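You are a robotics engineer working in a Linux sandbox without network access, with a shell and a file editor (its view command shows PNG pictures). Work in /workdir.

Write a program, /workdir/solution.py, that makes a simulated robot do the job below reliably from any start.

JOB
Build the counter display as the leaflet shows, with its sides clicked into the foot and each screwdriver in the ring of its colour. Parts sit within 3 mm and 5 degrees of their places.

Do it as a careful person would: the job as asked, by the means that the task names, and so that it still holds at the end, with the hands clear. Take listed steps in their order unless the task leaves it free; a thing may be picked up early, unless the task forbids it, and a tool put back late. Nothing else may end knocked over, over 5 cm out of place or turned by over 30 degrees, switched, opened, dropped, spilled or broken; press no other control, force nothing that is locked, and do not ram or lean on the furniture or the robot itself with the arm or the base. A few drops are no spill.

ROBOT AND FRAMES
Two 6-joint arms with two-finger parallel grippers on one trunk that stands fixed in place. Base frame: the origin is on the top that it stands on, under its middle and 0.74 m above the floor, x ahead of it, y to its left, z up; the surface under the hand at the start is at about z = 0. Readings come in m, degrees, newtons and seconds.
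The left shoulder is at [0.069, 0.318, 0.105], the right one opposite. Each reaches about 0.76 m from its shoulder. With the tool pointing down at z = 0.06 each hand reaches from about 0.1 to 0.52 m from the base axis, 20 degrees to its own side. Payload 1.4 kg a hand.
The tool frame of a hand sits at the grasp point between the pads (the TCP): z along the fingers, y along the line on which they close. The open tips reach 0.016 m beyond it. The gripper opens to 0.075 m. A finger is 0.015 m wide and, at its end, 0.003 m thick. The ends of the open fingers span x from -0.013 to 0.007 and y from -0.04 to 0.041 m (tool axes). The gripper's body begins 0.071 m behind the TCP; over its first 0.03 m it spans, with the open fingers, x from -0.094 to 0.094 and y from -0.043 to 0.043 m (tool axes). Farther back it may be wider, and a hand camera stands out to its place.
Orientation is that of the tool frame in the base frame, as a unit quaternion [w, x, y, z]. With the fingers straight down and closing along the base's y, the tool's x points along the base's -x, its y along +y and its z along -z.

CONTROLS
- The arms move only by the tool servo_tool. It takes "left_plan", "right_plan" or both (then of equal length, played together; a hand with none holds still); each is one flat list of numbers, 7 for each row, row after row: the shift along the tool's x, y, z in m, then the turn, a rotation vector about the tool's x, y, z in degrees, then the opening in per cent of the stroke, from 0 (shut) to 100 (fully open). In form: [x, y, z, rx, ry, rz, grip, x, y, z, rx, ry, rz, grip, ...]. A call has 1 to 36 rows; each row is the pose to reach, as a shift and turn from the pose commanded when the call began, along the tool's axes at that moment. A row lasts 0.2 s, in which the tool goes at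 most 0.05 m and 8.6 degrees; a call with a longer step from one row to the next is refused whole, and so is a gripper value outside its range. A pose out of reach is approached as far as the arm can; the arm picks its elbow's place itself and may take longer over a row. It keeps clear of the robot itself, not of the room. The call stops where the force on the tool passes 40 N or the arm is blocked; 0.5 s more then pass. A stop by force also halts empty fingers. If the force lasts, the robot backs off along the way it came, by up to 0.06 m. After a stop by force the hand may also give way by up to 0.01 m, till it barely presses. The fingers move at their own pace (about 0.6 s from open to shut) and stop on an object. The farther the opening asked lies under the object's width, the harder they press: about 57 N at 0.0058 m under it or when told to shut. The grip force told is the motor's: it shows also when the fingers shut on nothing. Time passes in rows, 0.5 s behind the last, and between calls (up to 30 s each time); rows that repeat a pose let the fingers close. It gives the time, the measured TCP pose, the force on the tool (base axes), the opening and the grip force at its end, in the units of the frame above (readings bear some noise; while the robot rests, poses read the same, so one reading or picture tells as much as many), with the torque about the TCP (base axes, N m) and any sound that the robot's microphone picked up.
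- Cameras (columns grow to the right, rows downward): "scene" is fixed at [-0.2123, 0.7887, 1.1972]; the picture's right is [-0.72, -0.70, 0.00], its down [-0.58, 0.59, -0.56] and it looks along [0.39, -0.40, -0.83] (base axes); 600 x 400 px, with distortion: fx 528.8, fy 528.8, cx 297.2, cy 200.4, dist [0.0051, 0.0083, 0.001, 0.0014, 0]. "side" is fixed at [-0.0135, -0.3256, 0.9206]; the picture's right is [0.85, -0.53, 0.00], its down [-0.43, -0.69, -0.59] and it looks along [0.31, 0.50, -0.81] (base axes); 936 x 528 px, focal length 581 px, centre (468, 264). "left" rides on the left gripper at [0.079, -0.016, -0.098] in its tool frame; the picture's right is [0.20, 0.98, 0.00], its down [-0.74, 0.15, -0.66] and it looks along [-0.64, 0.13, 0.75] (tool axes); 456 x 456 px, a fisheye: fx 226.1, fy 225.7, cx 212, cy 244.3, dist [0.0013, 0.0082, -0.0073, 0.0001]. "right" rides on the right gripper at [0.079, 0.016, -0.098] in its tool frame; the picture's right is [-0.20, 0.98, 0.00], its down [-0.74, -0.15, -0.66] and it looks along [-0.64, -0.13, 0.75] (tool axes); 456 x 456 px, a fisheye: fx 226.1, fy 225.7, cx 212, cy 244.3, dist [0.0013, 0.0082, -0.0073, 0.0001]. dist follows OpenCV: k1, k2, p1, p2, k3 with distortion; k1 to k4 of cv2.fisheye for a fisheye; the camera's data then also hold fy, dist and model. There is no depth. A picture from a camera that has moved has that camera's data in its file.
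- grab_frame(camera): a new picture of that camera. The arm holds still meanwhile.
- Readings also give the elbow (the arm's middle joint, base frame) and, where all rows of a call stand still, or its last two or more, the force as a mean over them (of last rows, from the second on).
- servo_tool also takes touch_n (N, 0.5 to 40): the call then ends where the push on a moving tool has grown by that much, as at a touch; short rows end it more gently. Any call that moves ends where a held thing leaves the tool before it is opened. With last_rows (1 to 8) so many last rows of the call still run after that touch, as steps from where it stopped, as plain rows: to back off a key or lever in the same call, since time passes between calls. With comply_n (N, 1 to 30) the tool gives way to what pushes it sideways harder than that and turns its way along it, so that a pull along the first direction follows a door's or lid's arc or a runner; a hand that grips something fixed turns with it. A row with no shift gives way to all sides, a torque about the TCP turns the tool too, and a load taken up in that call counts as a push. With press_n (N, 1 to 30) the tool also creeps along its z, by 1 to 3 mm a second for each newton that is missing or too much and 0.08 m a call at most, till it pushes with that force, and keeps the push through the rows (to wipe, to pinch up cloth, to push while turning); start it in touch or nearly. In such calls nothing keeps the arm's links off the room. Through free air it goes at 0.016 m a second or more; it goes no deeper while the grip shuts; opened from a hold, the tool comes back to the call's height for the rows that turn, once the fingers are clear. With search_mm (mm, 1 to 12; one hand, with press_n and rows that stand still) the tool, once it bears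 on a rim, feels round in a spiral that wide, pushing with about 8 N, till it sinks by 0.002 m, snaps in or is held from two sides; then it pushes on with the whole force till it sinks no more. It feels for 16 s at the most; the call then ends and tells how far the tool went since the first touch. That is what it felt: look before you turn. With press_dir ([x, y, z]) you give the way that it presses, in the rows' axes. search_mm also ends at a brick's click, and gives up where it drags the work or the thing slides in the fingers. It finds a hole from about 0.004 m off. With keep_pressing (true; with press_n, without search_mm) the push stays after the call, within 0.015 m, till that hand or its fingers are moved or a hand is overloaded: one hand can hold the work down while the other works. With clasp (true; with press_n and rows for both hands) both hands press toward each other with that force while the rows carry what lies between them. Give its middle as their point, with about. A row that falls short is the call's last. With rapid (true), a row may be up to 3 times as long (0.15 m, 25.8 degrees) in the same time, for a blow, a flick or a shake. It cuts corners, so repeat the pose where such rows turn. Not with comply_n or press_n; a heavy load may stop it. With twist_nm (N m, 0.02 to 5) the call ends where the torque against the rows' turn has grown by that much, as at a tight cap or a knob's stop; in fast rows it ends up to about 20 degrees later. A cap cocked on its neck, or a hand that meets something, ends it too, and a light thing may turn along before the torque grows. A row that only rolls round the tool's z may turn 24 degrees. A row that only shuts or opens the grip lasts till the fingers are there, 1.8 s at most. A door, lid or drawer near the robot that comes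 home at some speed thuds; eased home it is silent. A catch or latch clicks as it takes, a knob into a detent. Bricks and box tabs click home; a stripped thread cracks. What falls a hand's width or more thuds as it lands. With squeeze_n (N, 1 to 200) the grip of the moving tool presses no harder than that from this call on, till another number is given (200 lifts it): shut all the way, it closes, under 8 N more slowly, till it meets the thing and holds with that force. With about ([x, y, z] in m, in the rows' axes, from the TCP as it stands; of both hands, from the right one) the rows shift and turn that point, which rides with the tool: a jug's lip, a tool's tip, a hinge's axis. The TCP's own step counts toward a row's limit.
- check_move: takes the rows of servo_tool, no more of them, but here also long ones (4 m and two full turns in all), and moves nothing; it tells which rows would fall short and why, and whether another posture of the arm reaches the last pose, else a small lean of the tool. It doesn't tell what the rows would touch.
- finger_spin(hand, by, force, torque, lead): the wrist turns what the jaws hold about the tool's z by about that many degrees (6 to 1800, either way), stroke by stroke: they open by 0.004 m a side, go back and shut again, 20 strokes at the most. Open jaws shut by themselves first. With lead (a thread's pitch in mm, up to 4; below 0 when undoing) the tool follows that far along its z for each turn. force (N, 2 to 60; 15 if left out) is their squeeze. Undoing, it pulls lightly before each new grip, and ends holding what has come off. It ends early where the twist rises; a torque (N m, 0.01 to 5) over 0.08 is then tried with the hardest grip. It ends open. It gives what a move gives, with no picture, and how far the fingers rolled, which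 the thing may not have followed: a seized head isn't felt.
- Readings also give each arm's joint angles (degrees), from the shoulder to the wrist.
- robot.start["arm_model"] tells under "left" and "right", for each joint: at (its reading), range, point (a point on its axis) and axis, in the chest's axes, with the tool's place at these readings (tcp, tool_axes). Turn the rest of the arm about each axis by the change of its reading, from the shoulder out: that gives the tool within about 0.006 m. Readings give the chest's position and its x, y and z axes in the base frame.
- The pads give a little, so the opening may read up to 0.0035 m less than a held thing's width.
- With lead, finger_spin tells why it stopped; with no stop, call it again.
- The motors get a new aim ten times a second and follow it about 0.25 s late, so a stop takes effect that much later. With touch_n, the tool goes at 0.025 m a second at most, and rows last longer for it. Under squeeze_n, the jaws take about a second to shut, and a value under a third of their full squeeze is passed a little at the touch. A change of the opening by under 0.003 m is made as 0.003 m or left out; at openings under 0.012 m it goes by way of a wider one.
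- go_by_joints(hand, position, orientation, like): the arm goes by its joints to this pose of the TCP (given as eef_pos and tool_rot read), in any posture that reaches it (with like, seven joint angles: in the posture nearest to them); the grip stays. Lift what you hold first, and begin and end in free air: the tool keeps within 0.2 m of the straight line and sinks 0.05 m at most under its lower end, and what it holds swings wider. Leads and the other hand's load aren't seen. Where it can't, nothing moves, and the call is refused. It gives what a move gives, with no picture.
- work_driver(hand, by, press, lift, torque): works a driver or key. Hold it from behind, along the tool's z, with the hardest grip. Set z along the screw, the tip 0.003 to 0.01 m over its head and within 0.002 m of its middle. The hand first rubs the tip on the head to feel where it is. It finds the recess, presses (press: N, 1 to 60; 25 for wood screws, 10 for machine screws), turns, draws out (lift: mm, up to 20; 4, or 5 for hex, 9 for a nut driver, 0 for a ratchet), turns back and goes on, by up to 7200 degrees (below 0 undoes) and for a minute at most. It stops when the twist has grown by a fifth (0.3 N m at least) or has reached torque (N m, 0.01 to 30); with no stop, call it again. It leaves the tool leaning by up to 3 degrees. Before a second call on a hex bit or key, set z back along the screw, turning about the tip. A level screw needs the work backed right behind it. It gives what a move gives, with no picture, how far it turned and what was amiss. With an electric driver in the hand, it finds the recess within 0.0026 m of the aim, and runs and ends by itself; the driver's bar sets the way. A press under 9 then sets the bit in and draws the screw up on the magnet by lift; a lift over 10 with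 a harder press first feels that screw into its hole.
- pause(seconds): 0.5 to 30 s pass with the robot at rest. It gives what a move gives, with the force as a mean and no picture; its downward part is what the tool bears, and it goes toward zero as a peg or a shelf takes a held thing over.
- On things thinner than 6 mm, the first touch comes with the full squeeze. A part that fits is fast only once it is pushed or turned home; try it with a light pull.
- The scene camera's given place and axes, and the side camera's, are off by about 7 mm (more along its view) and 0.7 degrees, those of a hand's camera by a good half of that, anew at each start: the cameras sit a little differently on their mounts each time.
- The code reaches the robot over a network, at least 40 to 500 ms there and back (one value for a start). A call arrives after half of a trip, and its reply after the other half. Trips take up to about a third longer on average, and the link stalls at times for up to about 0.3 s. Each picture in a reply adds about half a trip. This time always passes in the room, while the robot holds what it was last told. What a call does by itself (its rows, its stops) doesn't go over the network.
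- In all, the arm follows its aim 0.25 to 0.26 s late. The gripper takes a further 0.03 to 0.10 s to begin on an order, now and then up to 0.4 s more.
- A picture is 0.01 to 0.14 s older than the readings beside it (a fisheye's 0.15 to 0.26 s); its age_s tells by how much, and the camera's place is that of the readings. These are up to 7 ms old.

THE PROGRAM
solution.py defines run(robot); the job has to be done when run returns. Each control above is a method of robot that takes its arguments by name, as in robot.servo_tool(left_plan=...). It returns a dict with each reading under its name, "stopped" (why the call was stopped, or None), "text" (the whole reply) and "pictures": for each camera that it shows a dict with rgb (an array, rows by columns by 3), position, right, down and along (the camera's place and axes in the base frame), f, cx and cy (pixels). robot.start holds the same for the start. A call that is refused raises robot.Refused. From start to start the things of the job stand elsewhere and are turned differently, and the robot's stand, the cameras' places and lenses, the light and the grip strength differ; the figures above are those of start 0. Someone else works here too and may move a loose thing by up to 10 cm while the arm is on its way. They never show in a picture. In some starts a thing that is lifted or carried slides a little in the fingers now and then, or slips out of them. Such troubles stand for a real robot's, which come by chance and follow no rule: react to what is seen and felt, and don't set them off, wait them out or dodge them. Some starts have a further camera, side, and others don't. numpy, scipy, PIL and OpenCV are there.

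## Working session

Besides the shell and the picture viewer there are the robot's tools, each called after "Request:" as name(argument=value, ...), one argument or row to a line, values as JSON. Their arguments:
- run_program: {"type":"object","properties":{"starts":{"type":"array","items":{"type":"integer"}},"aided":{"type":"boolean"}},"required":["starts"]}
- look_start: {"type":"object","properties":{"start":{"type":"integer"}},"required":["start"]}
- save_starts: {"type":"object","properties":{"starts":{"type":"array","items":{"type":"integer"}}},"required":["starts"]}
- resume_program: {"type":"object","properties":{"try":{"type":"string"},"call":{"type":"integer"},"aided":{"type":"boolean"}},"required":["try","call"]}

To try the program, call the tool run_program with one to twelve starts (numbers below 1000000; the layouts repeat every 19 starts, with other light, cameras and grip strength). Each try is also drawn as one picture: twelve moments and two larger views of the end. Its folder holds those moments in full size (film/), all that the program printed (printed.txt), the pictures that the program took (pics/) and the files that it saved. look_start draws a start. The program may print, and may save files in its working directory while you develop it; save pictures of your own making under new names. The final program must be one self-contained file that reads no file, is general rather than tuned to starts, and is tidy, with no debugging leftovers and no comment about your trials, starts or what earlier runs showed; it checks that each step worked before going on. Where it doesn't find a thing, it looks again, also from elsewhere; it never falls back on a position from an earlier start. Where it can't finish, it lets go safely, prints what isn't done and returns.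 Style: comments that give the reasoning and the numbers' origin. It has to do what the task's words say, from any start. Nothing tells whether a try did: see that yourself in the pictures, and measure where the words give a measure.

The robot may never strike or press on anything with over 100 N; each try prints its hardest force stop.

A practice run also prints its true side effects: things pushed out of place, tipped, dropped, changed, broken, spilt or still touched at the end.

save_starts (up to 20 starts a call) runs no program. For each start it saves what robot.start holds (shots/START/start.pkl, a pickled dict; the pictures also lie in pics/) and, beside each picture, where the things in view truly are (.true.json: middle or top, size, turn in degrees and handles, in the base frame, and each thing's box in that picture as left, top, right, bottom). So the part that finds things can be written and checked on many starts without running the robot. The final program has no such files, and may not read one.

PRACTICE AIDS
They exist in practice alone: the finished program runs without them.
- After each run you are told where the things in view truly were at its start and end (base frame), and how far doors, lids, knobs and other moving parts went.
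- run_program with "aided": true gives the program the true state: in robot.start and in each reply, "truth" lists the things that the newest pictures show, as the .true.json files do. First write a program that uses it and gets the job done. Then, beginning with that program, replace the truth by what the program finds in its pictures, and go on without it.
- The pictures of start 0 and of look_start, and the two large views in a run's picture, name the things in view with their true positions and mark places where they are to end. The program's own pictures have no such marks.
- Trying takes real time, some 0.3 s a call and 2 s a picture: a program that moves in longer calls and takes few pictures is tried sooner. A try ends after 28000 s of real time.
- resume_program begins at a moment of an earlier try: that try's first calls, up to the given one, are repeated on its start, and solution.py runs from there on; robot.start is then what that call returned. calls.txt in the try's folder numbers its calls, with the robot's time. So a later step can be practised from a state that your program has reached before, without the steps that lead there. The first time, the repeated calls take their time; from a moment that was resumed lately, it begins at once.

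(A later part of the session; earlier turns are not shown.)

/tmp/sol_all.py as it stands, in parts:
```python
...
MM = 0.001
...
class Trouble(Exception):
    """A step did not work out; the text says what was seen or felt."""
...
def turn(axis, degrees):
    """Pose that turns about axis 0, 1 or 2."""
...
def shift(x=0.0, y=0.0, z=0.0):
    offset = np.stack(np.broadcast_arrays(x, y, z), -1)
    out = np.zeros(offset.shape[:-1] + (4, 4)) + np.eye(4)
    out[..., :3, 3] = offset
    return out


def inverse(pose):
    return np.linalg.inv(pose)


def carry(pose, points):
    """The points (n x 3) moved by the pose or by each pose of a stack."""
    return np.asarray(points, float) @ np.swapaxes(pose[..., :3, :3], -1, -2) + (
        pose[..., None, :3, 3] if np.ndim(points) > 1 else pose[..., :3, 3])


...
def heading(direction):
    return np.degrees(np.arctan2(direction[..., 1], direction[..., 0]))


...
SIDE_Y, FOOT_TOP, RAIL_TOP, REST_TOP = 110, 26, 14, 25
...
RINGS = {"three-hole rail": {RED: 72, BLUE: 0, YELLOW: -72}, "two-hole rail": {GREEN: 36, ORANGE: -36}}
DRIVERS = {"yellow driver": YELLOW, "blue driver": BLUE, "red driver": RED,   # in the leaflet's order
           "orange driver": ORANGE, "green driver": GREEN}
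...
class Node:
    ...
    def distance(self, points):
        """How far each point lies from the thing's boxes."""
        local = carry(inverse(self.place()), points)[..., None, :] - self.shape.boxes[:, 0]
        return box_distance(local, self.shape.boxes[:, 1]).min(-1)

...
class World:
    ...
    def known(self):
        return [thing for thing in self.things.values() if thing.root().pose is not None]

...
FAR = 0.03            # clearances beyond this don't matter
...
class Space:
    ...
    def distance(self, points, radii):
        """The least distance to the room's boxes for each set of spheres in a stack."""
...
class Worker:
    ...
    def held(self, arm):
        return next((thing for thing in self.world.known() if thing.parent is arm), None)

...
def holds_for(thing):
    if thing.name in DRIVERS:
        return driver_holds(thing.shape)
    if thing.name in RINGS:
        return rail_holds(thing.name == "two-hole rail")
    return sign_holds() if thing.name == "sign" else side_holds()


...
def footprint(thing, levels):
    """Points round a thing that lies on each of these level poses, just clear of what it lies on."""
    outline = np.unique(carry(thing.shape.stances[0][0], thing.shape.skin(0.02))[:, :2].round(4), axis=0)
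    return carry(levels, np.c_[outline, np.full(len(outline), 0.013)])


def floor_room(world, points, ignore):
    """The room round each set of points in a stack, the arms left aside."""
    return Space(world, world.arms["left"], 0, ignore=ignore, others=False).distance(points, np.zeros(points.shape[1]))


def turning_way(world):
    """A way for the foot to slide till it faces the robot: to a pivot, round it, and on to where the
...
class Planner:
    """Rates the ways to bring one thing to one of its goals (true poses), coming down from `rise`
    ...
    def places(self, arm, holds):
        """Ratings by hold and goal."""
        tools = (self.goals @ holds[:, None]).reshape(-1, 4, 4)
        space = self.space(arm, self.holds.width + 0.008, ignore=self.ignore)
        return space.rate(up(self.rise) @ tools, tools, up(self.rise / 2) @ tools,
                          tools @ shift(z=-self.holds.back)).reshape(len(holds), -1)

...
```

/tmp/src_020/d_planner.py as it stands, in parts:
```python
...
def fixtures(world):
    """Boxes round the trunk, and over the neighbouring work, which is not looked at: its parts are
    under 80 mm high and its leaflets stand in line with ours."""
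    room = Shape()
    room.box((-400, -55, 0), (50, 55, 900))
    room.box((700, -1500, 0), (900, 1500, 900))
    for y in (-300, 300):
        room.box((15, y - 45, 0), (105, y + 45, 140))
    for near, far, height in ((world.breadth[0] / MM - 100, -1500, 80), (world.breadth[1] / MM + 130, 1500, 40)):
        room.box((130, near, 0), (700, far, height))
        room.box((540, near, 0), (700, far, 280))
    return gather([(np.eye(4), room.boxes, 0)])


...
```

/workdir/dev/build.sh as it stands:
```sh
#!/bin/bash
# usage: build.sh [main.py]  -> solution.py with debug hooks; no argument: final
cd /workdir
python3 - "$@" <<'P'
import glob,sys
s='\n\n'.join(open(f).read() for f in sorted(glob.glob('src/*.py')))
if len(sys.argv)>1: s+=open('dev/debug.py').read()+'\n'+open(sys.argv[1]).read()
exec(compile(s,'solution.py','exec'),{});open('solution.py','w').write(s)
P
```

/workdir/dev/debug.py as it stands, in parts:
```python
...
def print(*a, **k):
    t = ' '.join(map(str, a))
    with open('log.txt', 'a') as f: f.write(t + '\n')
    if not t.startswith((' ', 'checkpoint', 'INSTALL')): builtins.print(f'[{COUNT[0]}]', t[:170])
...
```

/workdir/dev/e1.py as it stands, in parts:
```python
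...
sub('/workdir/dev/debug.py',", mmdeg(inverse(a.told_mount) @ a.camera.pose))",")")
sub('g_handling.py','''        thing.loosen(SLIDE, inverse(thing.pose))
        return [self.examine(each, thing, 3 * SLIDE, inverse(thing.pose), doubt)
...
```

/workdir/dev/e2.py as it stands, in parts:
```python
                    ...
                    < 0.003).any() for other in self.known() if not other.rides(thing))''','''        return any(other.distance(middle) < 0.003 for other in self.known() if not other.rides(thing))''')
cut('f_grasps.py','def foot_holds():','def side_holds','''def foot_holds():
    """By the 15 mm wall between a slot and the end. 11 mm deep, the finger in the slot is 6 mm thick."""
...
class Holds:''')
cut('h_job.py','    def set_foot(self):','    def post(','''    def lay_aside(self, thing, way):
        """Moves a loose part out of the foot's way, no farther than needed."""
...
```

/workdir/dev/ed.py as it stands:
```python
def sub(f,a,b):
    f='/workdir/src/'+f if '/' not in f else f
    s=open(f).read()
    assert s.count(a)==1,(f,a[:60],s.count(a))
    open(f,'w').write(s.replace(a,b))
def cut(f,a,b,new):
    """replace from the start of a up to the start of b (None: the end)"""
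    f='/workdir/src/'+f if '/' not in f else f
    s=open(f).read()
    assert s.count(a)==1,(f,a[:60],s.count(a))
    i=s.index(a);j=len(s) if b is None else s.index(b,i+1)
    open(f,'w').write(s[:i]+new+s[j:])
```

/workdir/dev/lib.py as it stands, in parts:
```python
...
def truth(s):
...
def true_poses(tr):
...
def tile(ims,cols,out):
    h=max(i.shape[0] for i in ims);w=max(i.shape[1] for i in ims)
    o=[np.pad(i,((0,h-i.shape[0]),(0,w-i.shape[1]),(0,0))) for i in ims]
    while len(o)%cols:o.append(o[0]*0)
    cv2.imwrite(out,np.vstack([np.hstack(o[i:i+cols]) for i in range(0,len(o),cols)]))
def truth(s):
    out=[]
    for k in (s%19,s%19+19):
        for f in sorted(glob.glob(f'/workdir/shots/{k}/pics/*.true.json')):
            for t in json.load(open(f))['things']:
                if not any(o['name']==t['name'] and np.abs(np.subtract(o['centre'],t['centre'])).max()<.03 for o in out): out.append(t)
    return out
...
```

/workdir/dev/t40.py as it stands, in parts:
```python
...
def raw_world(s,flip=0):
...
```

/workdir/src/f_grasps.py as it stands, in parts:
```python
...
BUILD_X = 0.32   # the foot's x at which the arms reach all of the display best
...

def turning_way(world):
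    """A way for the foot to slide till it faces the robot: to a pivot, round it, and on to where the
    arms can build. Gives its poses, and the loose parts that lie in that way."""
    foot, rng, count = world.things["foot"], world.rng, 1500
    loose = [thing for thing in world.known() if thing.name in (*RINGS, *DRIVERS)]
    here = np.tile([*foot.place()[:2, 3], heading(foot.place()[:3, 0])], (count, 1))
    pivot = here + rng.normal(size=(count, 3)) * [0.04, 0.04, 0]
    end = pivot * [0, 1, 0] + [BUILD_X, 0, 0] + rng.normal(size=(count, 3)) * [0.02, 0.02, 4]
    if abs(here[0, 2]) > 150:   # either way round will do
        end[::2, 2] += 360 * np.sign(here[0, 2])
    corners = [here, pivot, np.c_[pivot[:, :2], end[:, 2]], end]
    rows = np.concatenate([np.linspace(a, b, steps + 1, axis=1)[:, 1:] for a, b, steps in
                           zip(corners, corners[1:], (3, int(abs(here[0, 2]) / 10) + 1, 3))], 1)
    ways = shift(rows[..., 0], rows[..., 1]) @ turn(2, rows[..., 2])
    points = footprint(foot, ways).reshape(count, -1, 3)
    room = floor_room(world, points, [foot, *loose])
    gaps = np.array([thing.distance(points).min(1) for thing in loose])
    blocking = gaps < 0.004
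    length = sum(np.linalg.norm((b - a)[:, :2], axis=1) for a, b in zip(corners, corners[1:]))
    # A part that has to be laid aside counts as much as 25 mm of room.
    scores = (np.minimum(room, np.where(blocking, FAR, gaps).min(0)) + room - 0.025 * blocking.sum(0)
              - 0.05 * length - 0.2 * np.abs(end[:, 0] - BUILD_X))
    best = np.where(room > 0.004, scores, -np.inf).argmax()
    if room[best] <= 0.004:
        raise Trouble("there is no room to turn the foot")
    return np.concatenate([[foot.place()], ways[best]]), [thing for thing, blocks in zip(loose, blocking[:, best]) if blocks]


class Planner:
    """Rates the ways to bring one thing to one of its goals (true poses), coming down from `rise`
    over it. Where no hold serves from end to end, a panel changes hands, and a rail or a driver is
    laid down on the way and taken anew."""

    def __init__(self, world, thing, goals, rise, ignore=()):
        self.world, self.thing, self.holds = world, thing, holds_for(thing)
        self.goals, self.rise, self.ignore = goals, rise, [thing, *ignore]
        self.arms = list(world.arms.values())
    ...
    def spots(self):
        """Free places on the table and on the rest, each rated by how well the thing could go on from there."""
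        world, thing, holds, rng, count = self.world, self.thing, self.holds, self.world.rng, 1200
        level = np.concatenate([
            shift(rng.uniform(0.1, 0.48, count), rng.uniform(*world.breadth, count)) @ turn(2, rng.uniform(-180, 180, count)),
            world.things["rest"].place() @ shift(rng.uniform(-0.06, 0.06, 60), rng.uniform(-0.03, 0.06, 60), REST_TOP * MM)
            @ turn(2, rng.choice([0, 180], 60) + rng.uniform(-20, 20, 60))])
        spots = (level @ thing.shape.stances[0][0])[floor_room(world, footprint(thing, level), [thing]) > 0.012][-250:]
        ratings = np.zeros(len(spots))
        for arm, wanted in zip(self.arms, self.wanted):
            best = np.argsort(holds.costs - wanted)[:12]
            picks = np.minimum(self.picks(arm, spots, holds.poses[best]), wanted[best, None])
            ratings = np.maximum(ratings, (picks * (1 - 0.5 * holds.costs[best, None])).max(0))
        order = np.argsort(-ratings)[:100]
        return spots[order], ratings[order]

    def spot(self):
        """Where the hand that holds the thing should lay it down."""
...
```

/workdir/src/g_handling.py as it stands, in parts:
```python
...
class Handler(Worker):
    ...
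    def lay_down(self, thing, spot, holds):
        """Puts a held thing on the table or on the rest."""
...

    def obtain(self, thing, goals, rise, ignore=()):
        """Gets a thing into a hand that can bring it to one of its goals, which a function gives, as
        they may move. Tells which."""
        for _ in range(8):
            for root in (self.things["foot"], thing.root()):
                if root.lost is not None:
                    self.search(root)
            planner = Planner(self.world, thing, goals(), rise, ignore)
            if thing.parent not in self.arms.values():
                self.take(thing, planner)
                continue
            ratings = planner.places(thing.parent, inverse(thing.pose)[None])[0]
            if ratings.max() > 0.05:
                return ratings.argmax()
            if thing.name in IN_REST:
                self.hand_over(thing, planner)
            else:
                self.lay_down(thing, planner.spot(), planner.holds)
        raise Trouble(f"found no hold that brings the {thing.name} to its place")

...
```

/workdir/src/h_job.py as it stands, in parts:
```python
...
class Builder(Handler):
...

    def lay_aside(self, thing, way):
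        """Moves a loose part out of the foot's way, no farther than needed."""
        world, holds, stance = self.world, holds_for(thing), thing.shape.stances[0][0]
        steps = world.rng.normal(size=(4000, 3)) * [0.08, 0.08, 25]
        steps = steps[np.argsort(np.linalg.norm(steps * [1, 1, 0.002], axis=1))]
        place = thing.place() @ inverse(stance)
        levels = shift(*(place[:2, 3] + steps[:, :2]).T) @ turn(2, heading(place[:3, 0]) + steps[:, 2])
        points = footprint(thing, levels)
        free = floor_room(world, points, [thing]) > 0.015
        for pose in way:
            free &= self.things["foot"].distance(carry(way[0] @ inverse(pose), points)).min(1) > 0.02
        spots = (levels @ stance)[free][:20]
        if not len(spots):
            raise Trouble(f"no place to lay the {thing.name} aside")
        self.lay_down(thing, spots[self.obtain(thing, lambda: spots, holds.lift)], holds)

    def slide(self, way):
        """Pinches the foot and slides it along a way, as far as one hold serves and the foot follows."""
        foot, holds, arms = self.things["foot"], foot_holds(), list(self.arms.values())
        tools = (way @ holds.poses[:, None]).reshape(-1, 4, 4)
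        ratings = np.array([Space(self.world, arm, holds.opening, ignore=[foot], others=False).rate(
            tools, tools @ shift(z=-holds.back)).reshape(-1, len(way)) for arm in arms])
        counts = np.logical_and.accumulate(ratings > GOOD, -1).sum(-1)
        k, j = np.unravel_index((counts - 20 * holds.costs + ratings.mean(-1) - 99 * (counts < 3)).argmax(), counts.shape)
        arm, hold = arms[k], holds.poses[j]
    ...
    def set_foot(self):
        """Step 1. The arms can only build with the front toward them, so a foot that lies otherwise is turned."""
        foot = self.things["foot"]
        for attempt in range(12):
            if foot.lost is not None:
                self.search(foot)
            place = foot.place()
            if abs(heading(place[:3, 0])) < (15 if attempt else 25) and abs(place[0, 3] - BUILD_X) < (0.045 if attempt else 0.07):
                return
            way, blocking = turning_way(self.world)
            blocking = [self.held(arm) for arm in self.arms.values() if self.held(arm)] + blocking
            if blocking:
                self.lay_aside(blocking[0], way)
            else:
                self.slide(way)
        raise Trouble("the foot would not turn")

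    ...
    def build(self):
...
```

View /workdir/v/a.png

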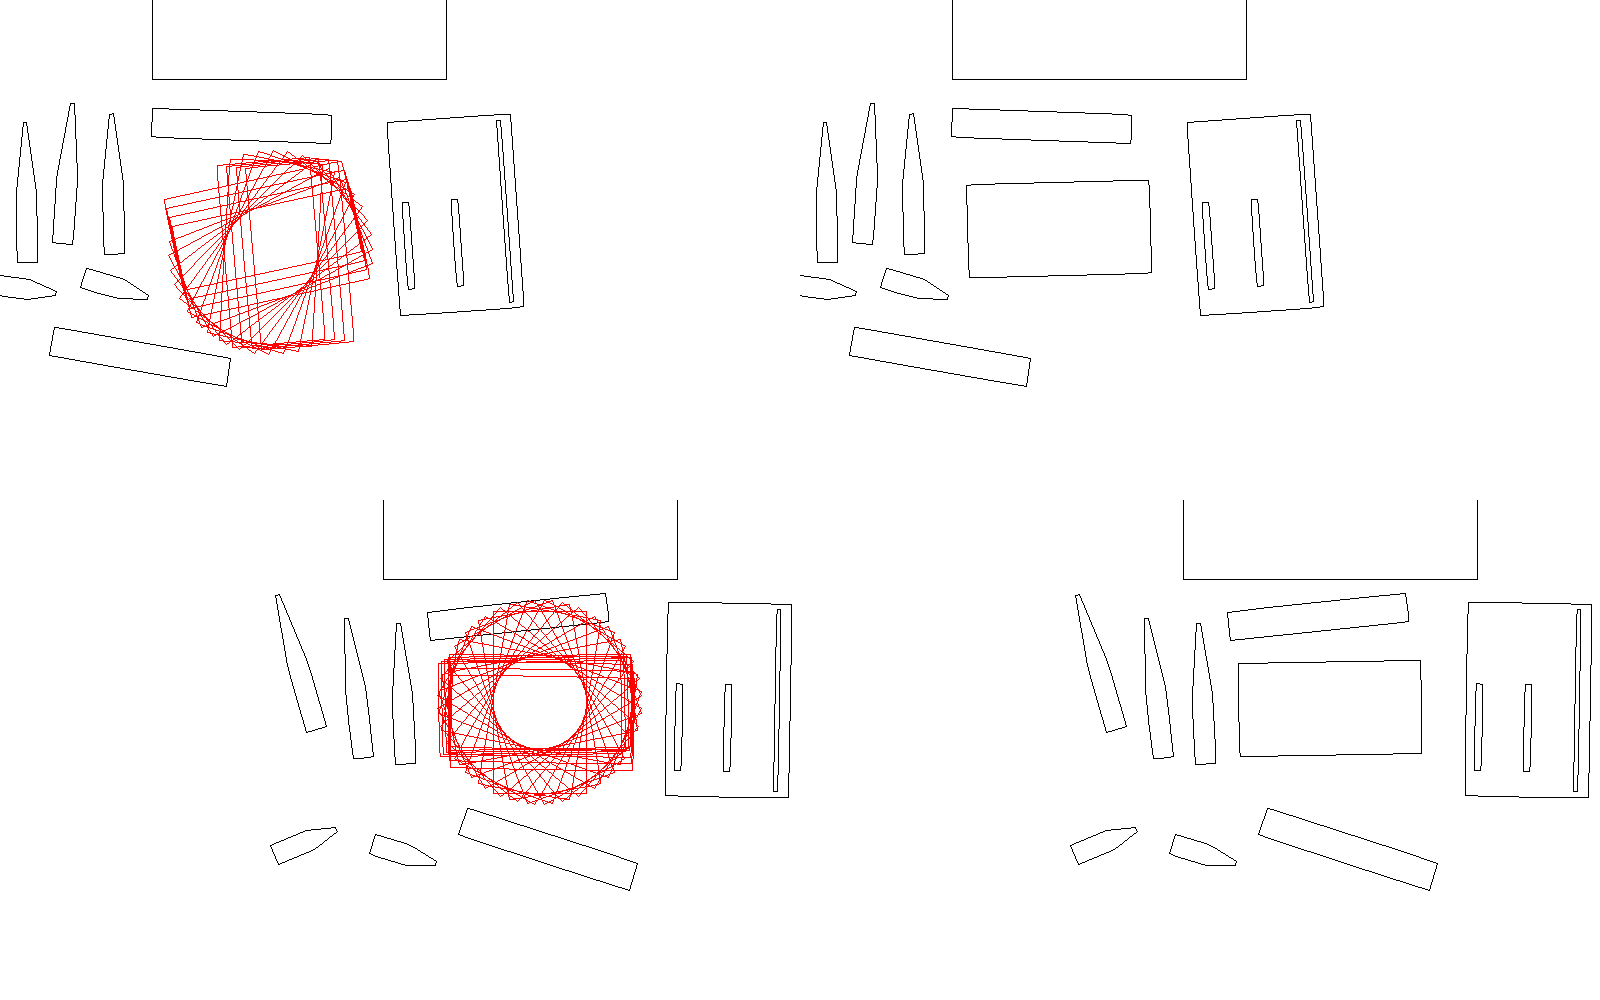

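Request:
look_start(
  start=18,
)

```text
time: 0.0
left_eef_pos: [0.3981, 0.2963, 0.1166]
left_tool_rot: [-0.008, 0.001, 1.0, -0.004]
left_force: [0.0, -0.4, -0.5]
left_moment: [-0.01, -0.02, -0.04]
left_width: 0.075
left_grasp_force: 0.0
left_joint angles: [0.4, 25.7, 0.0, 75.1, 80.2, 89.6, 0.3]
left_elbow: [0.1938, 0.2992, 0.3429]
right_eef_pos: [0.3986, -0.2974, 0.1226]
right_tool_rot: [-0.01, -0.004, 1.0, 0.002]
right_force: [0.4, 0.1, 0.3]
right_moment: [0.01, 0.01, 0.0]
right_width: 0.075
right_grasp_force: 0.1
right_joint angles: [0.4, 26.1, 0.0, 73.1, 81.9, 89.8, -0.1]
right_elbow: [0.196, -0.2989, 0.3421]
chest position: [-0.0001, -0.0001, 0.105]
chest axes: [[1.0, 0.0, 0.0], [0.0, 1.0, 0.0], [0.0, 0.0, 1.0]]
pictures: runs/022_start18/pics/000_scene.png, runs/022_start18/pics/000_right.png, runs/022_start18/pics/000_left.png, runs/022_start18/pics/000_side.png
```

View /workdir/runs/022_start18/pics/000_side.png

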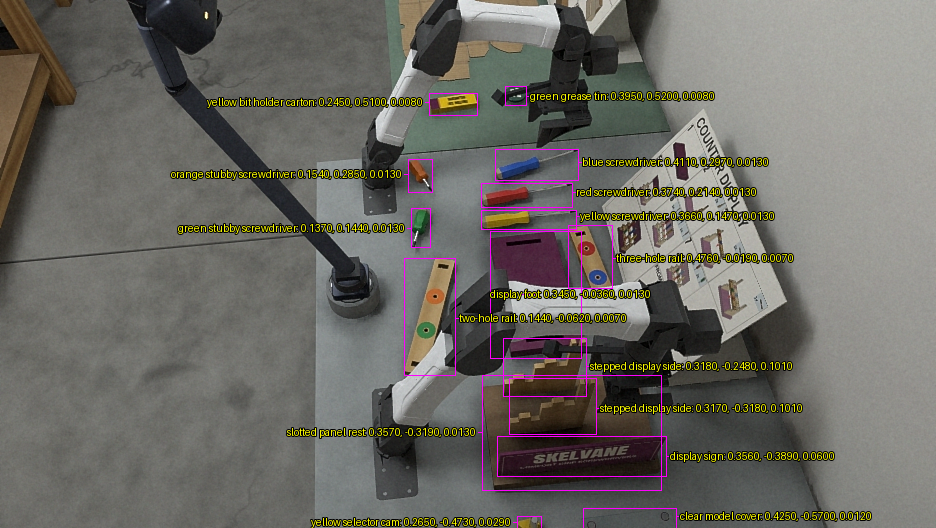

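```bash
cd /workdir/dev; cat > t41.py <<'E'
from t40 import *
w=raw_world(18);w.__class__=Sim2;w.out='';w.tr=0
world=w.world
way,b=turning_way(world)
for name in RINGS:
    thing=w.things[name]
    holds, stance = holds_for(thing), thing.shape.stances[0][0]
    steps = world.rng.normal(size=(8000, 3)) * [0.15, 0.2, 50]
    steps = steps[np.argsort(np.linalg.norm(steps * [1, 1, 0.002], axis=1))]
    place = thing.place() @ inverse(stance)
    levels = shift(*(place[:2, 3] + steps[:, :2]).T) @ turn(2, heading(place[:3, 0]) + steps[:, 2])
    points = footprint(thing, levels)
    free = floor_room(world, points, [thing]) > 0.012
    for pose in way:
        free &= w.things["foot"].distance(carry(way[0] @ inverse(pose), points)).min(1) > 0.012
    spots = (levels @ stance)[free][:150]
    t0=time.time();P=Planner(world,thing,spots,holds.lift)
    picks = np.array([np.minimum(P.picks(arm, thing.place(), holds.poses)[:, 0], P.fits) for arm in P.arms])
    print(name,free.sum(),time.time()-t0,'picks',picks.max(1),'wanted',P.wanted.max(1),'both',np.minimum(picks,P.wanted).max(1))
    R=np.array([np.minimum(P.places(arm,holds.poses),picks[k][:,None]).max(0) for k,arm in enumerate(P.arms)])
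    for k in np.flatnonzero(R.max(0)>0)[:12]: print(k,spots[k,:2,3],heading(spots[k,:3,0]).round(),R[:,k])
    print(spots[:20,:2,3].T)
E
timeout 550 python3 t41.py
```

```text
three-hole rail 260 0.2867133617401123 picks [1. 1.] wanted [ 1.   -0.02] both [ 1.   -0.02]
118 [0.59 0.14] 23.0 [ 0.61 -0.79]
124 [0.6  0.14] 24.0 [ 0.36 -0.79]
135 [0.6  0.15] 15.0 [ 0.69 -0.79]
138 [0.59 0.16] 22.0 [ 1.   -0.79]
145 [0.6  0.15] 29.0 [ 0.9  -0.79]
[[ 0.58  0.59  0.59  0.59  0.59  0.6   0.6   0.59  0.6   0.6   0.58  0.6   0.6   0.6   0.6   0.61  0.59  0.61  0.59  0.61]
 [ 0.   -0.02  0.02  0.03  0.04  0.02  0.    0.03 -0.01 -0.02  0.05  0.02 -0.04  0.02  0.02 -0.05  0.06 -0.04  0.06  0.01]]
two-hole rail 821 4.092041015625 picks [1. 1.] wanted [1. 1.] both [1. 1.]
0 [ 0.14 -0.06] 160.0 [1. 1.]
1 [ 0.15 -0.06] 166.0 [1. 1.]
2 [ 0.15 -0.06] 165.0 [1. 1.]
3 [ 0.13 -0.06] 162.0 [1. 1.]
4 [ 0.16 -0.06] 165.0 [1. 1.]
5 [ 0.13 -0.05] 157.0 [1. 1.]
6 [ 0.16 -0.07] 167.0 [1. 1.]
7 [ 0.13 -0.08] 156.0 [1. 1.]
8 [ 0.13 -0.06] 168.0 [1. 1.]
9 [ 0.12 -0.05] 158.0 [1. 1.]
10 [ 0.13 -0.05] 154.0 [1. 1.]
11 [ 0.13 -0.07] 172.0 [1. 1.]
[[ 0.14  0.15  0.15  0.13  0.16  0.13  0.16  0.13  0.13  0.12  0.13  0.13  0.12  0.14  0.14  0.13  0.15  0.15  0.14  0.17]
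 [-0.06 -0.06 -0.06 -0.06 -0.06 -0.05 -0.07 -0.08 -0.06 -0.05 -0.05 -0.07 -0.08 -0.08 -0.05 -0.08 -0.08 -0.03 -0.08 -0.06]]
```

```bash
cd /workdir/dev; cat > e4.py <<'E'
from ed import *
cut('f_grasps.py','def turning_way(world):','class Planner:','''def free_spots(world, thing):
    """Level poses on the table where the thing could lie, the nearest first."""
    rng, count = world.rng, 1500
    level = thing.place() @ inverse(thing.shape.stances[0][0])
    here = [*level[:2, 3], heading(level[:3, 0])]
    low, high = [0.095, world.breadth[0], -np.inf], [0.48, world.breadth[1], np.inf]
    rows = np.vstack([np.clip(here + rng.normal(size=(count, 3)) * [0.05, 0.05, 20], low, high),
                      rng.uniform([*low[:2], here[2] - 180], [*high[:2], here[2] + 180], (count, 3))])
    rows = rows[np.argsort(np.linalg.norm((rows - here) * [1, 1, 0.002], axis=1))]
    levels = shift(rows[:, 0], rows[:, 1]) @ turn(2, rows[:, 2])
    return levels[floor_room(world, footprint(thing, levels), [thing]) > 0.012]


def turning_way(world):
    """A way for the foot to slide till it faces the robot: to a pivot, round it, and on to where the
    arms can build. Gives its poses, and for each loose part in that way the poses where it could lie."""
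    foot, rng, count = world.things["foot"], world.rng, 3000
    loose = [thing for thing in world.known() if thing.name in (*RINGS, *DRIVERS)]
    here = np.tile([*foot.place()[:2, 3], heading(foot.place()[:3, 0])], (count, 1))
    pivot = here + rng.normal(size=(count, 3)) * [0.04, 0.04, 0]
    end = pivot * [0, 1, 0] + [BUILD_X, 0, 0] + rng.normal(size=(count, 3)) * [0.02, 0.02, 4]
    if abs(here[0, 2]) > 150:   # either way round will do
        end[::2, 2] += 360 * np.sign(here[0, 2])
    corners = [here, pivot, np.c_[pivot[:, :2], end[:, 2]], end]
    rows = np.concatenate([np.linspace(a, b, steps + 1, axis=1)[:, 1:] for a, b, steps in
                           zip(corners, corners[1:], (3, int(abs(here[0, 2]) / 10) + 1, 3))], 1)
    ways = shift(rows[..., 0], rows[..., 1]) @ turn(2, rows[..., 2])
    points = footprint(foot, ways).reshape(count, -1, 3)
    room = floor_room(world, points, [foot, *loose])
    gaps = np.array([thing.distance(points).min(1) for thing in loose])
    blocking = gaps < 0.004
    length = sum(np.linalg.norm((b - a)[:, :2], axis=1) for a, b in zip(corners, corners[1:]))
    # A part that has to be laid aside counts as much as 25 mm of room.
    scores = (np.minimum(room, np.where(blocking, FAR, gaps).min(0)) + room - 0.025 * blocking.sum(0)
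              - 0.05 * length - 0.2 * np.abs(end[:, 0] - BUILD_X) - (room < 0.004))
    spots = {thing: free_spots(world, thing) for thing in loose}
    for _ in range(40):
        best, asides = scores.argmax(), {}
        if room[best] < 0.004:
            break
        way = np.concatenate([[foot.place()], ways[best]])
        for thing, blocks in zip(loose, blocking):
            if blocks[best]:
                swept = carry(way[0] @ inverse(way), footprint(thing, spots[thing]).reshape(-1, 3))
                clear = foot.distance(swept).min(0).reshape(len(spots[thing]), -1).min(1, initial=FAR) > 0.015
                asides[thing] = spots[thing][clear][:30] @ thing.shape.stances[0][0]
                scores[blocks] -= 0.003 * (not clear.any())
        if all(map(len, asides.values())):
            return way, asides
        scores[best] = -1
    raise Trouble("there is no room to turn the foot")


''')
cut('f_grasps.py','        world, thing, holds, rng, count = self.world','        ratings = np.zeros(len(spots))','''        world, thing, holds, rng = self.world, self.thing, self.holds, self.world.rng
        on_rest = (world.things["rest"].place() @ shift(rng.uniform(-0.06, 0.06, 60), rng.uniform(-0.03, 0.06, 60), REST_TOP * MM)
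                   @ turn(2, rng.choice([0, 180], 60) + rng.uniform(-20, 20, 60)))
        on_table = free_spots(world, thing)
        spots = np.concatenate([on_table[::len(on_table) // 250 + 1],
                                on_rest[floor_room(world, footprint(thing, on_rest), [thing]) > 0.012]]) @ thing.shape.stances[0][0]
''')
cut('h_job.py','    def lay_aside(self','    def slide(self','')
sub('h_job.py','''            way, blocking = turning_way(self.world)
            blocking = [self.held(arm) for arm in self.arms.values() if self.held(arm)] + blocking
            if blocking:
                self.lay_aside(blocking[0], way)
            else:
                self.slide(way)
''','''            self.put_down()
            way, asides = turning_way(self.world)
            if asides:
                thing, spots = asides.popitem()
                holds = holds_for(thing)
                self.lay_down(thing, spots[self.obtain(thing, lambda: spots, holds.lift)], holds)
            else:
                self.slide(way)
''')
sub('g_handling.py','''    def obtain(self''','''    def put_down(self):
        """Empties the hands: a panel goes back into the rest, anything else onto a free spot."""
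        for thing in filter(None, map(self.held, self.arms.values())):
            holds = holds_for(thing)
            self.lay_down(thing, Planner(self.world, thing, thing.place()[None], 0).spot(), holds)

    def obtain(self''')
E
python3 e4.py && timeout 550 python3 t40.py 2 18
```

```text
2 [0.28 0.29] 95.0
[] 6.82647180557251
 reach:l 85 56 28 0 0 [0.32 0.34] -0.22237280173130192 12.437111854553223
 fir:l1.0(25,a11,e20) sec:l1.0(28,a15,e31) thr:l0.9(29,a32,e4) two:l1.0(29,a36,e16) sig:l>r1.0(22,a13,e29) yel:l0.7(21,a3,e33) blu:l0.2(26,a3,e43) red:l~0.9(28,a15,e35) ora:l_l1.0(21,a0,e26) gre:l_l1.0(22,a6,e13)
18 [ 0.34 -0.04] -179.0
['three-hole rail'] 8.86618447303772
r_ reach:r 171 141 111 reach:r 111 82 53 24 -4 -4 [ 0.32 -0.06] -4.935996090876896 40.00837516784668
 fir:r1.0(25,a18,e20) sec:r1.0(28,a10,e30) thr:r_l1.0(24,a15,e7) two:l_l0.7(36,a71,e29) sig:r0.7(23,a4,e11) yel:r0.7(29,a0,e36) blu:l0.5(30,a25,e33) red:l0.6(33,a10,e26) ora:l~_l1.0(22,a2,e29) gre:l1.0(21,a19,e20)
```

View /workdir/v/a.png

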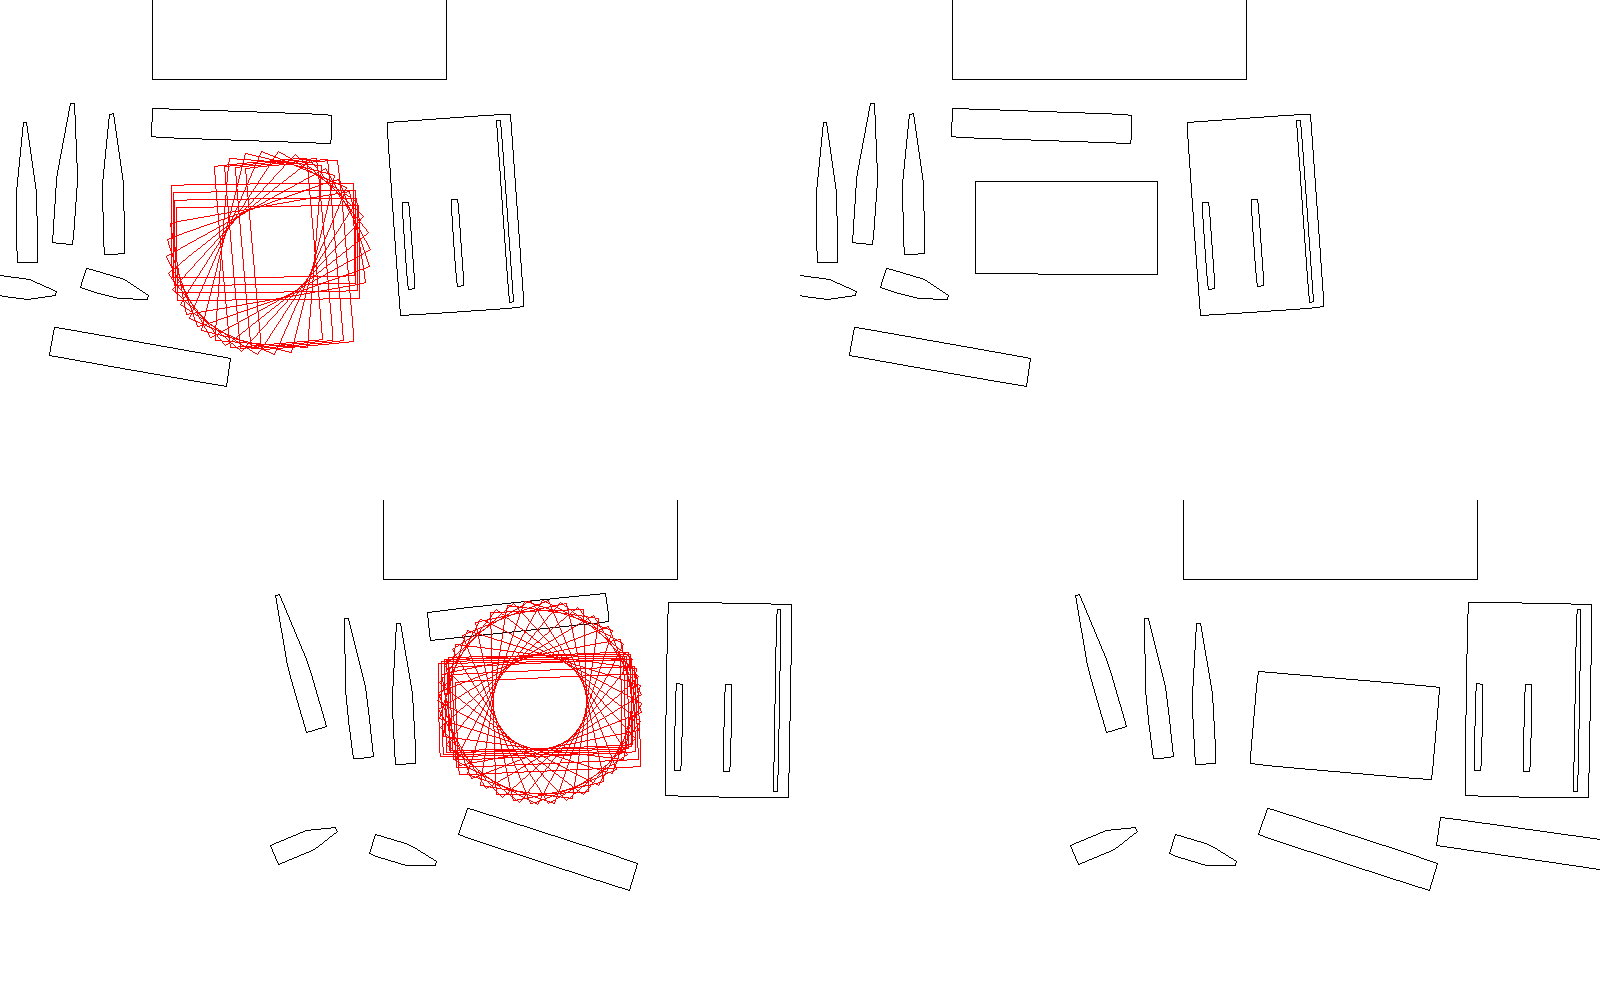

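```bash
cd /workdir/dev; cat > t42.py <<'E'
from lib import *
own=('display foot','three-hole rail','two-hole rail','slotted panel rest','display sign','stepped display side')
for s in range(19):
    tr=truth(s);P=true_poses(tr);ys=[p[1,3] for n,p in P.items() if n not in RINGS];lo,hi=min(ys),max(ys)
    out=[]
    for t in tr:
        if t['name'] in own or (t['name'].endswith('screwdriver') and t['size'][2] in (.096,.2)): continue
        c=t['centre'];r=max(t['size'][:2])/2
        d=min(abs(c[1]-lo),abs(c[1]-hi))-r
        out.append((round(d*1e3),'R' if c[1]<lo else 'L' if c[1]>hi else 'IN',t['name'],round(c[0],2),t['size']))
    print(s,sorted(out)[:2])
E
python3 t42.py
```

```text
0 [(61, 'R', 'yellow selector cam', 0.27, [0.037, 0.026, 0.058]), (73, 'R', 'clear model cover', 0.42, [0.206, 0.146, 0.023])]
1 [(79, 'R', 'clear model cover', 0.42, [0.206, 0.146, 0.023]), (106, 'IN', 'display leaflet', 0.61, [0.42, 0.193, 0.265])]
2 [(67, 'R', 'clear model cover', 0.42, [0.206, 0.146, 0.023]), (112, 'IN', 'display leaflet', 0.61, [0.42, 0.193, 0.265])]
3 [(99, 'R', 'yellow selector cam', 0.27, [0.037, 0.026, 0.058]), (111, 'R', 'clear model cover', 0.42, [0.206, 0.146, 0.023])]
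4 [(96, 'R', 'clear model cover', 0.42, [0.206, 0.146, 0.023]), (147, 'R', 'toothed ratchet wheel', 0.28, [0.084, 0.084, 0.05])]
5 [(63, 'R', 'yellow selector cam', 0.27, [0.037, 0.026, 0.058]), (75, 'R', 'clear model cover', 0.42, [0.206, 0.146, 0.023])]
6 [(75, 'R', 'clear model cover', 0.42, [0.206, 0.146, 0.023]), (126, 'R', 'toothed ratchet wheel', 0.28, [0.084, 0.084, 0.05])]
7 [(62, 'R', 'yellow selector cam', 0.27, [0.037, 0.026, 0.058]), (75, 'R', 'clear model cover', 0.42, [0.206, 0.146, 0.023])]
8 [(87, 'IN', 'display leaflet', 0.61, [0.42, 0.193, 0.265]), (98, 'R', 'clear model cover', 0.42, [0.206, 0.146, 0.023])]
9 [(55, 'R', 'yellow selector cam', 0.27, [0.037, 0.026, 0.058]), (68, 'R', 'clear model cover', 0.42, [0.206, 0.146, 0.023])]
10 [(49, 'R', 'yellow selector cam', 0.21, [0.037, 0.026, 0.058]), (61, 'R', 'clear model cover', 0.38, [0.206, 0.146, 0.023])]
11 [(69, 'R', 'yellow selector cam', 0.27, [0.037, 0.026, 0.058]), (82, 'R', 'clear model cover', 0.42, [0.206, 0.146, 0.023])]
12 [(73, 'R', 'yellow selector cam', 0.27, [0.037, 0.026, 0.058]), (86, 'IN', 'display leaflet', 0.62, [0.42, 0.193, 0.265])]
13 [(52, 'R', 'yellow selector cam', 0.27, [0.037, 0.026, 0.058]), (65, 'R', 'clear model cover', 0.42, [0.206, 0.146, 0.023])]
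14 [(52, 'R', 'yellow selector cam', 0.27, [0.037, 0.026, 0.058]), (64, 'R', 'clear model cover', 0.42, [0.206, 0.146, 0.023])]
15 [(35, 'R', 'yellow selector cam', 0.27, [0.037, 0.026, 0.058]), (48, 'R', 'clear model cover', 0.42, [0.206, 0.146, 0.023])]
16 [(76, 'R', 'clear model cover', 0.42, [0.206, 0.146, 0.023]), (97, 'IN', 'display leaflet', 0.62, [0.42, 0.193, 0.265])]
17 [(44, 'IN', 'display leaflet', 0.61, [0.42, 0.193, 0.265]), (98, 'R', 'yellow selector cam', 0.27, [0.037, 0.026, 0.058])]
18 [(65, 'R', 'yellow selector cam', 0.27, [0.037, 0.026, 0.058]), (78, 'R', 'clear model cover', 0.42, [0.206, 0.146, 0.023])]
```

```bash
cd /workdir/dev; cat > e5.py <<'E'
from ed import *
sub('d_planner.py',"under 80 mm high and its leaflets","under 65 mm high and its leaflets")
sub('d_planner.py',"world.breadth[0] / MM - 100, -1500, 80)","world.breadth[0] / MM - 45, -1500, 65)")
E
python3 e5.py; (timeout 570 python3 t23.py 0 1 3 4 5 6 7 8 > /tmp/a.txt 2>&1 &  timeout 570 python3 t23.py 9 10 11 12 13 14 15 16 17 > /tmp/b.txt 2>&1; wait); cat /tmp/a.txt /tmp/b.txt | sed 's/([0-9]*,a[0-9]*,e-*[0-9]*)//g'
```

```text
0  fir:l1.0 sec:r1.0 thr:l1.0 two:r_l0.9 sig:r>l>r1.0 yel:l0.8 blu:l0.7 red:l0.8 ora:l1.0 gre:l1.0 route 5s all 62s
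1  fir:l1.0 sec:l1.0 thr:l1.0 two:l1.0 sig:l>r1.0 yel:l~0.6 blu:l0.6 red:l0.7 ora:l_l1.0 gre:l1.0 route 4s all 47s
3  fir:l1.0 sec:r1.0 thr:l0.9 two:l1.0 sig:r1.0 yel:l0.4 blu:l0.8 red:l0.7 ora:l1.0 gre:l1.0 route 3s all 49s
4  fir:l1.0 sec:l1.0 thr:l0.9 two:l1.0 sig:l>r1.0 yel:l0.9 blu:l0.9 red:l0.8 ora:l_l1.0 gre:l0.3 route 10s all 50s
5  fir:l1.0 sec:r1.0 thr:l1.0 two:l1.0 sig:r1.0 yel:l~0.8 blu:l0.7 red:l~0.9 ora:l1.0 gre:l1.0 route 5s all 45s
6  fir:l1.0 sec:l1.0 thr:l_l0.8 two:l1.0 sig:l>r1.0 yel:l0.6 blu:l0.5 red:l0.7 ora:l~0.4 gre:l1.0 route 4s all 46s
7  fir:r1.0 sec:r1.0 thr:l1.0 two:r1.0 sig:r>l1.0 yel:r~0.9 blu:l0.7 red:l~1.0 ora:l0.8 gre:l1.0 route 9s all 53s
8  fir:l1.0 sec:l1.0 thr:l0.8 two:l1.0 sig:l>r1.0 yel:l0.6 blu:l0.7 red:l0.6 ora:l_l1.0 gre:l_l1.0 route 9s all 55s
9  fir:r1.0 sec:r1.0 thr:l1.0 two:r1.0 sig:r>l1.0 yel:r1.0 blu:l0.6 red:l1.0 ora:r_l1.0 gre:l1.0 route 10s all 69s
10  fir:l1.0 sec:r1.0 thr:l0.4 two:l1.0 sig:r0.3 yel:l0.6 blu:l0.6 red:l~0.8 ora:l0.3 gre:l1.0 route 12s all 84s
11  fir:r1.0 sec:r1.0 thr:l1.0 two:r1.0 sig:r>l1.0 yel:r1.0 blu:l0.7 red:l1.0 ora:l1.0 gre:l1.0 route 6s all 48s
12  fir:l1.0 sec:l1.0 thr:l1.0 two:l1.0 sig:l>r1.0 yel:l~0.9 blu:l0.5 red:l~0.8 ora:l0.9 gre:l0.9 route 5s all 50s
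13  fir:l1.0 sec:l1.0 thr:l1.0 two:l1.0 sig:l>r1.0 yel:l~1.0 blu:l_l1.0 red:l0.9 ora:l_l1.0 gre:l0.9 route 8s all 57s
14  fir:l1.0 sec:r1.0 thr:l1.0 two:l1.0 sig:r>l>r0.8 yel:l0.8 blu:l0.5 red:l0.8 ora:l1.0 gre:l1.0 route 3s all 51s
15  fir:l1.0 sec:l1.0 thr:l0.6 two:l1.0 sig:l>r1.0 yel:l1.0 blu:l0.8 red:l0.6 ora:l_l1.0 gre:l0.7 route 4s all 55s
16  fir:l1.0 sec:l1.0 thr:l1.0 two:l1.0 sig:l>r1.0 yel:l0.9 blu:l0.6 red:l0.6 ora:l_l1.0 gre:l0.4 route 2s all 32s
17  fir:l1.0 sec:r1.0 thr:l1.0 two:r_l1.0 sig:r>l>r1.0 yel:l~0.8 blu:l0.6 red:l~1.0 ora:l1.0 gre:l1.0 route 3s all 42s
```

```bash
cd /workdir; dev/build.sh dev/x0.py && wc -l solution.py && tail -3 solution.py
```

```text
2318 solution.py
wrapm(Builder, 'set_foot', None, lambda s, o: checkpoint(s, 'foot'))
```

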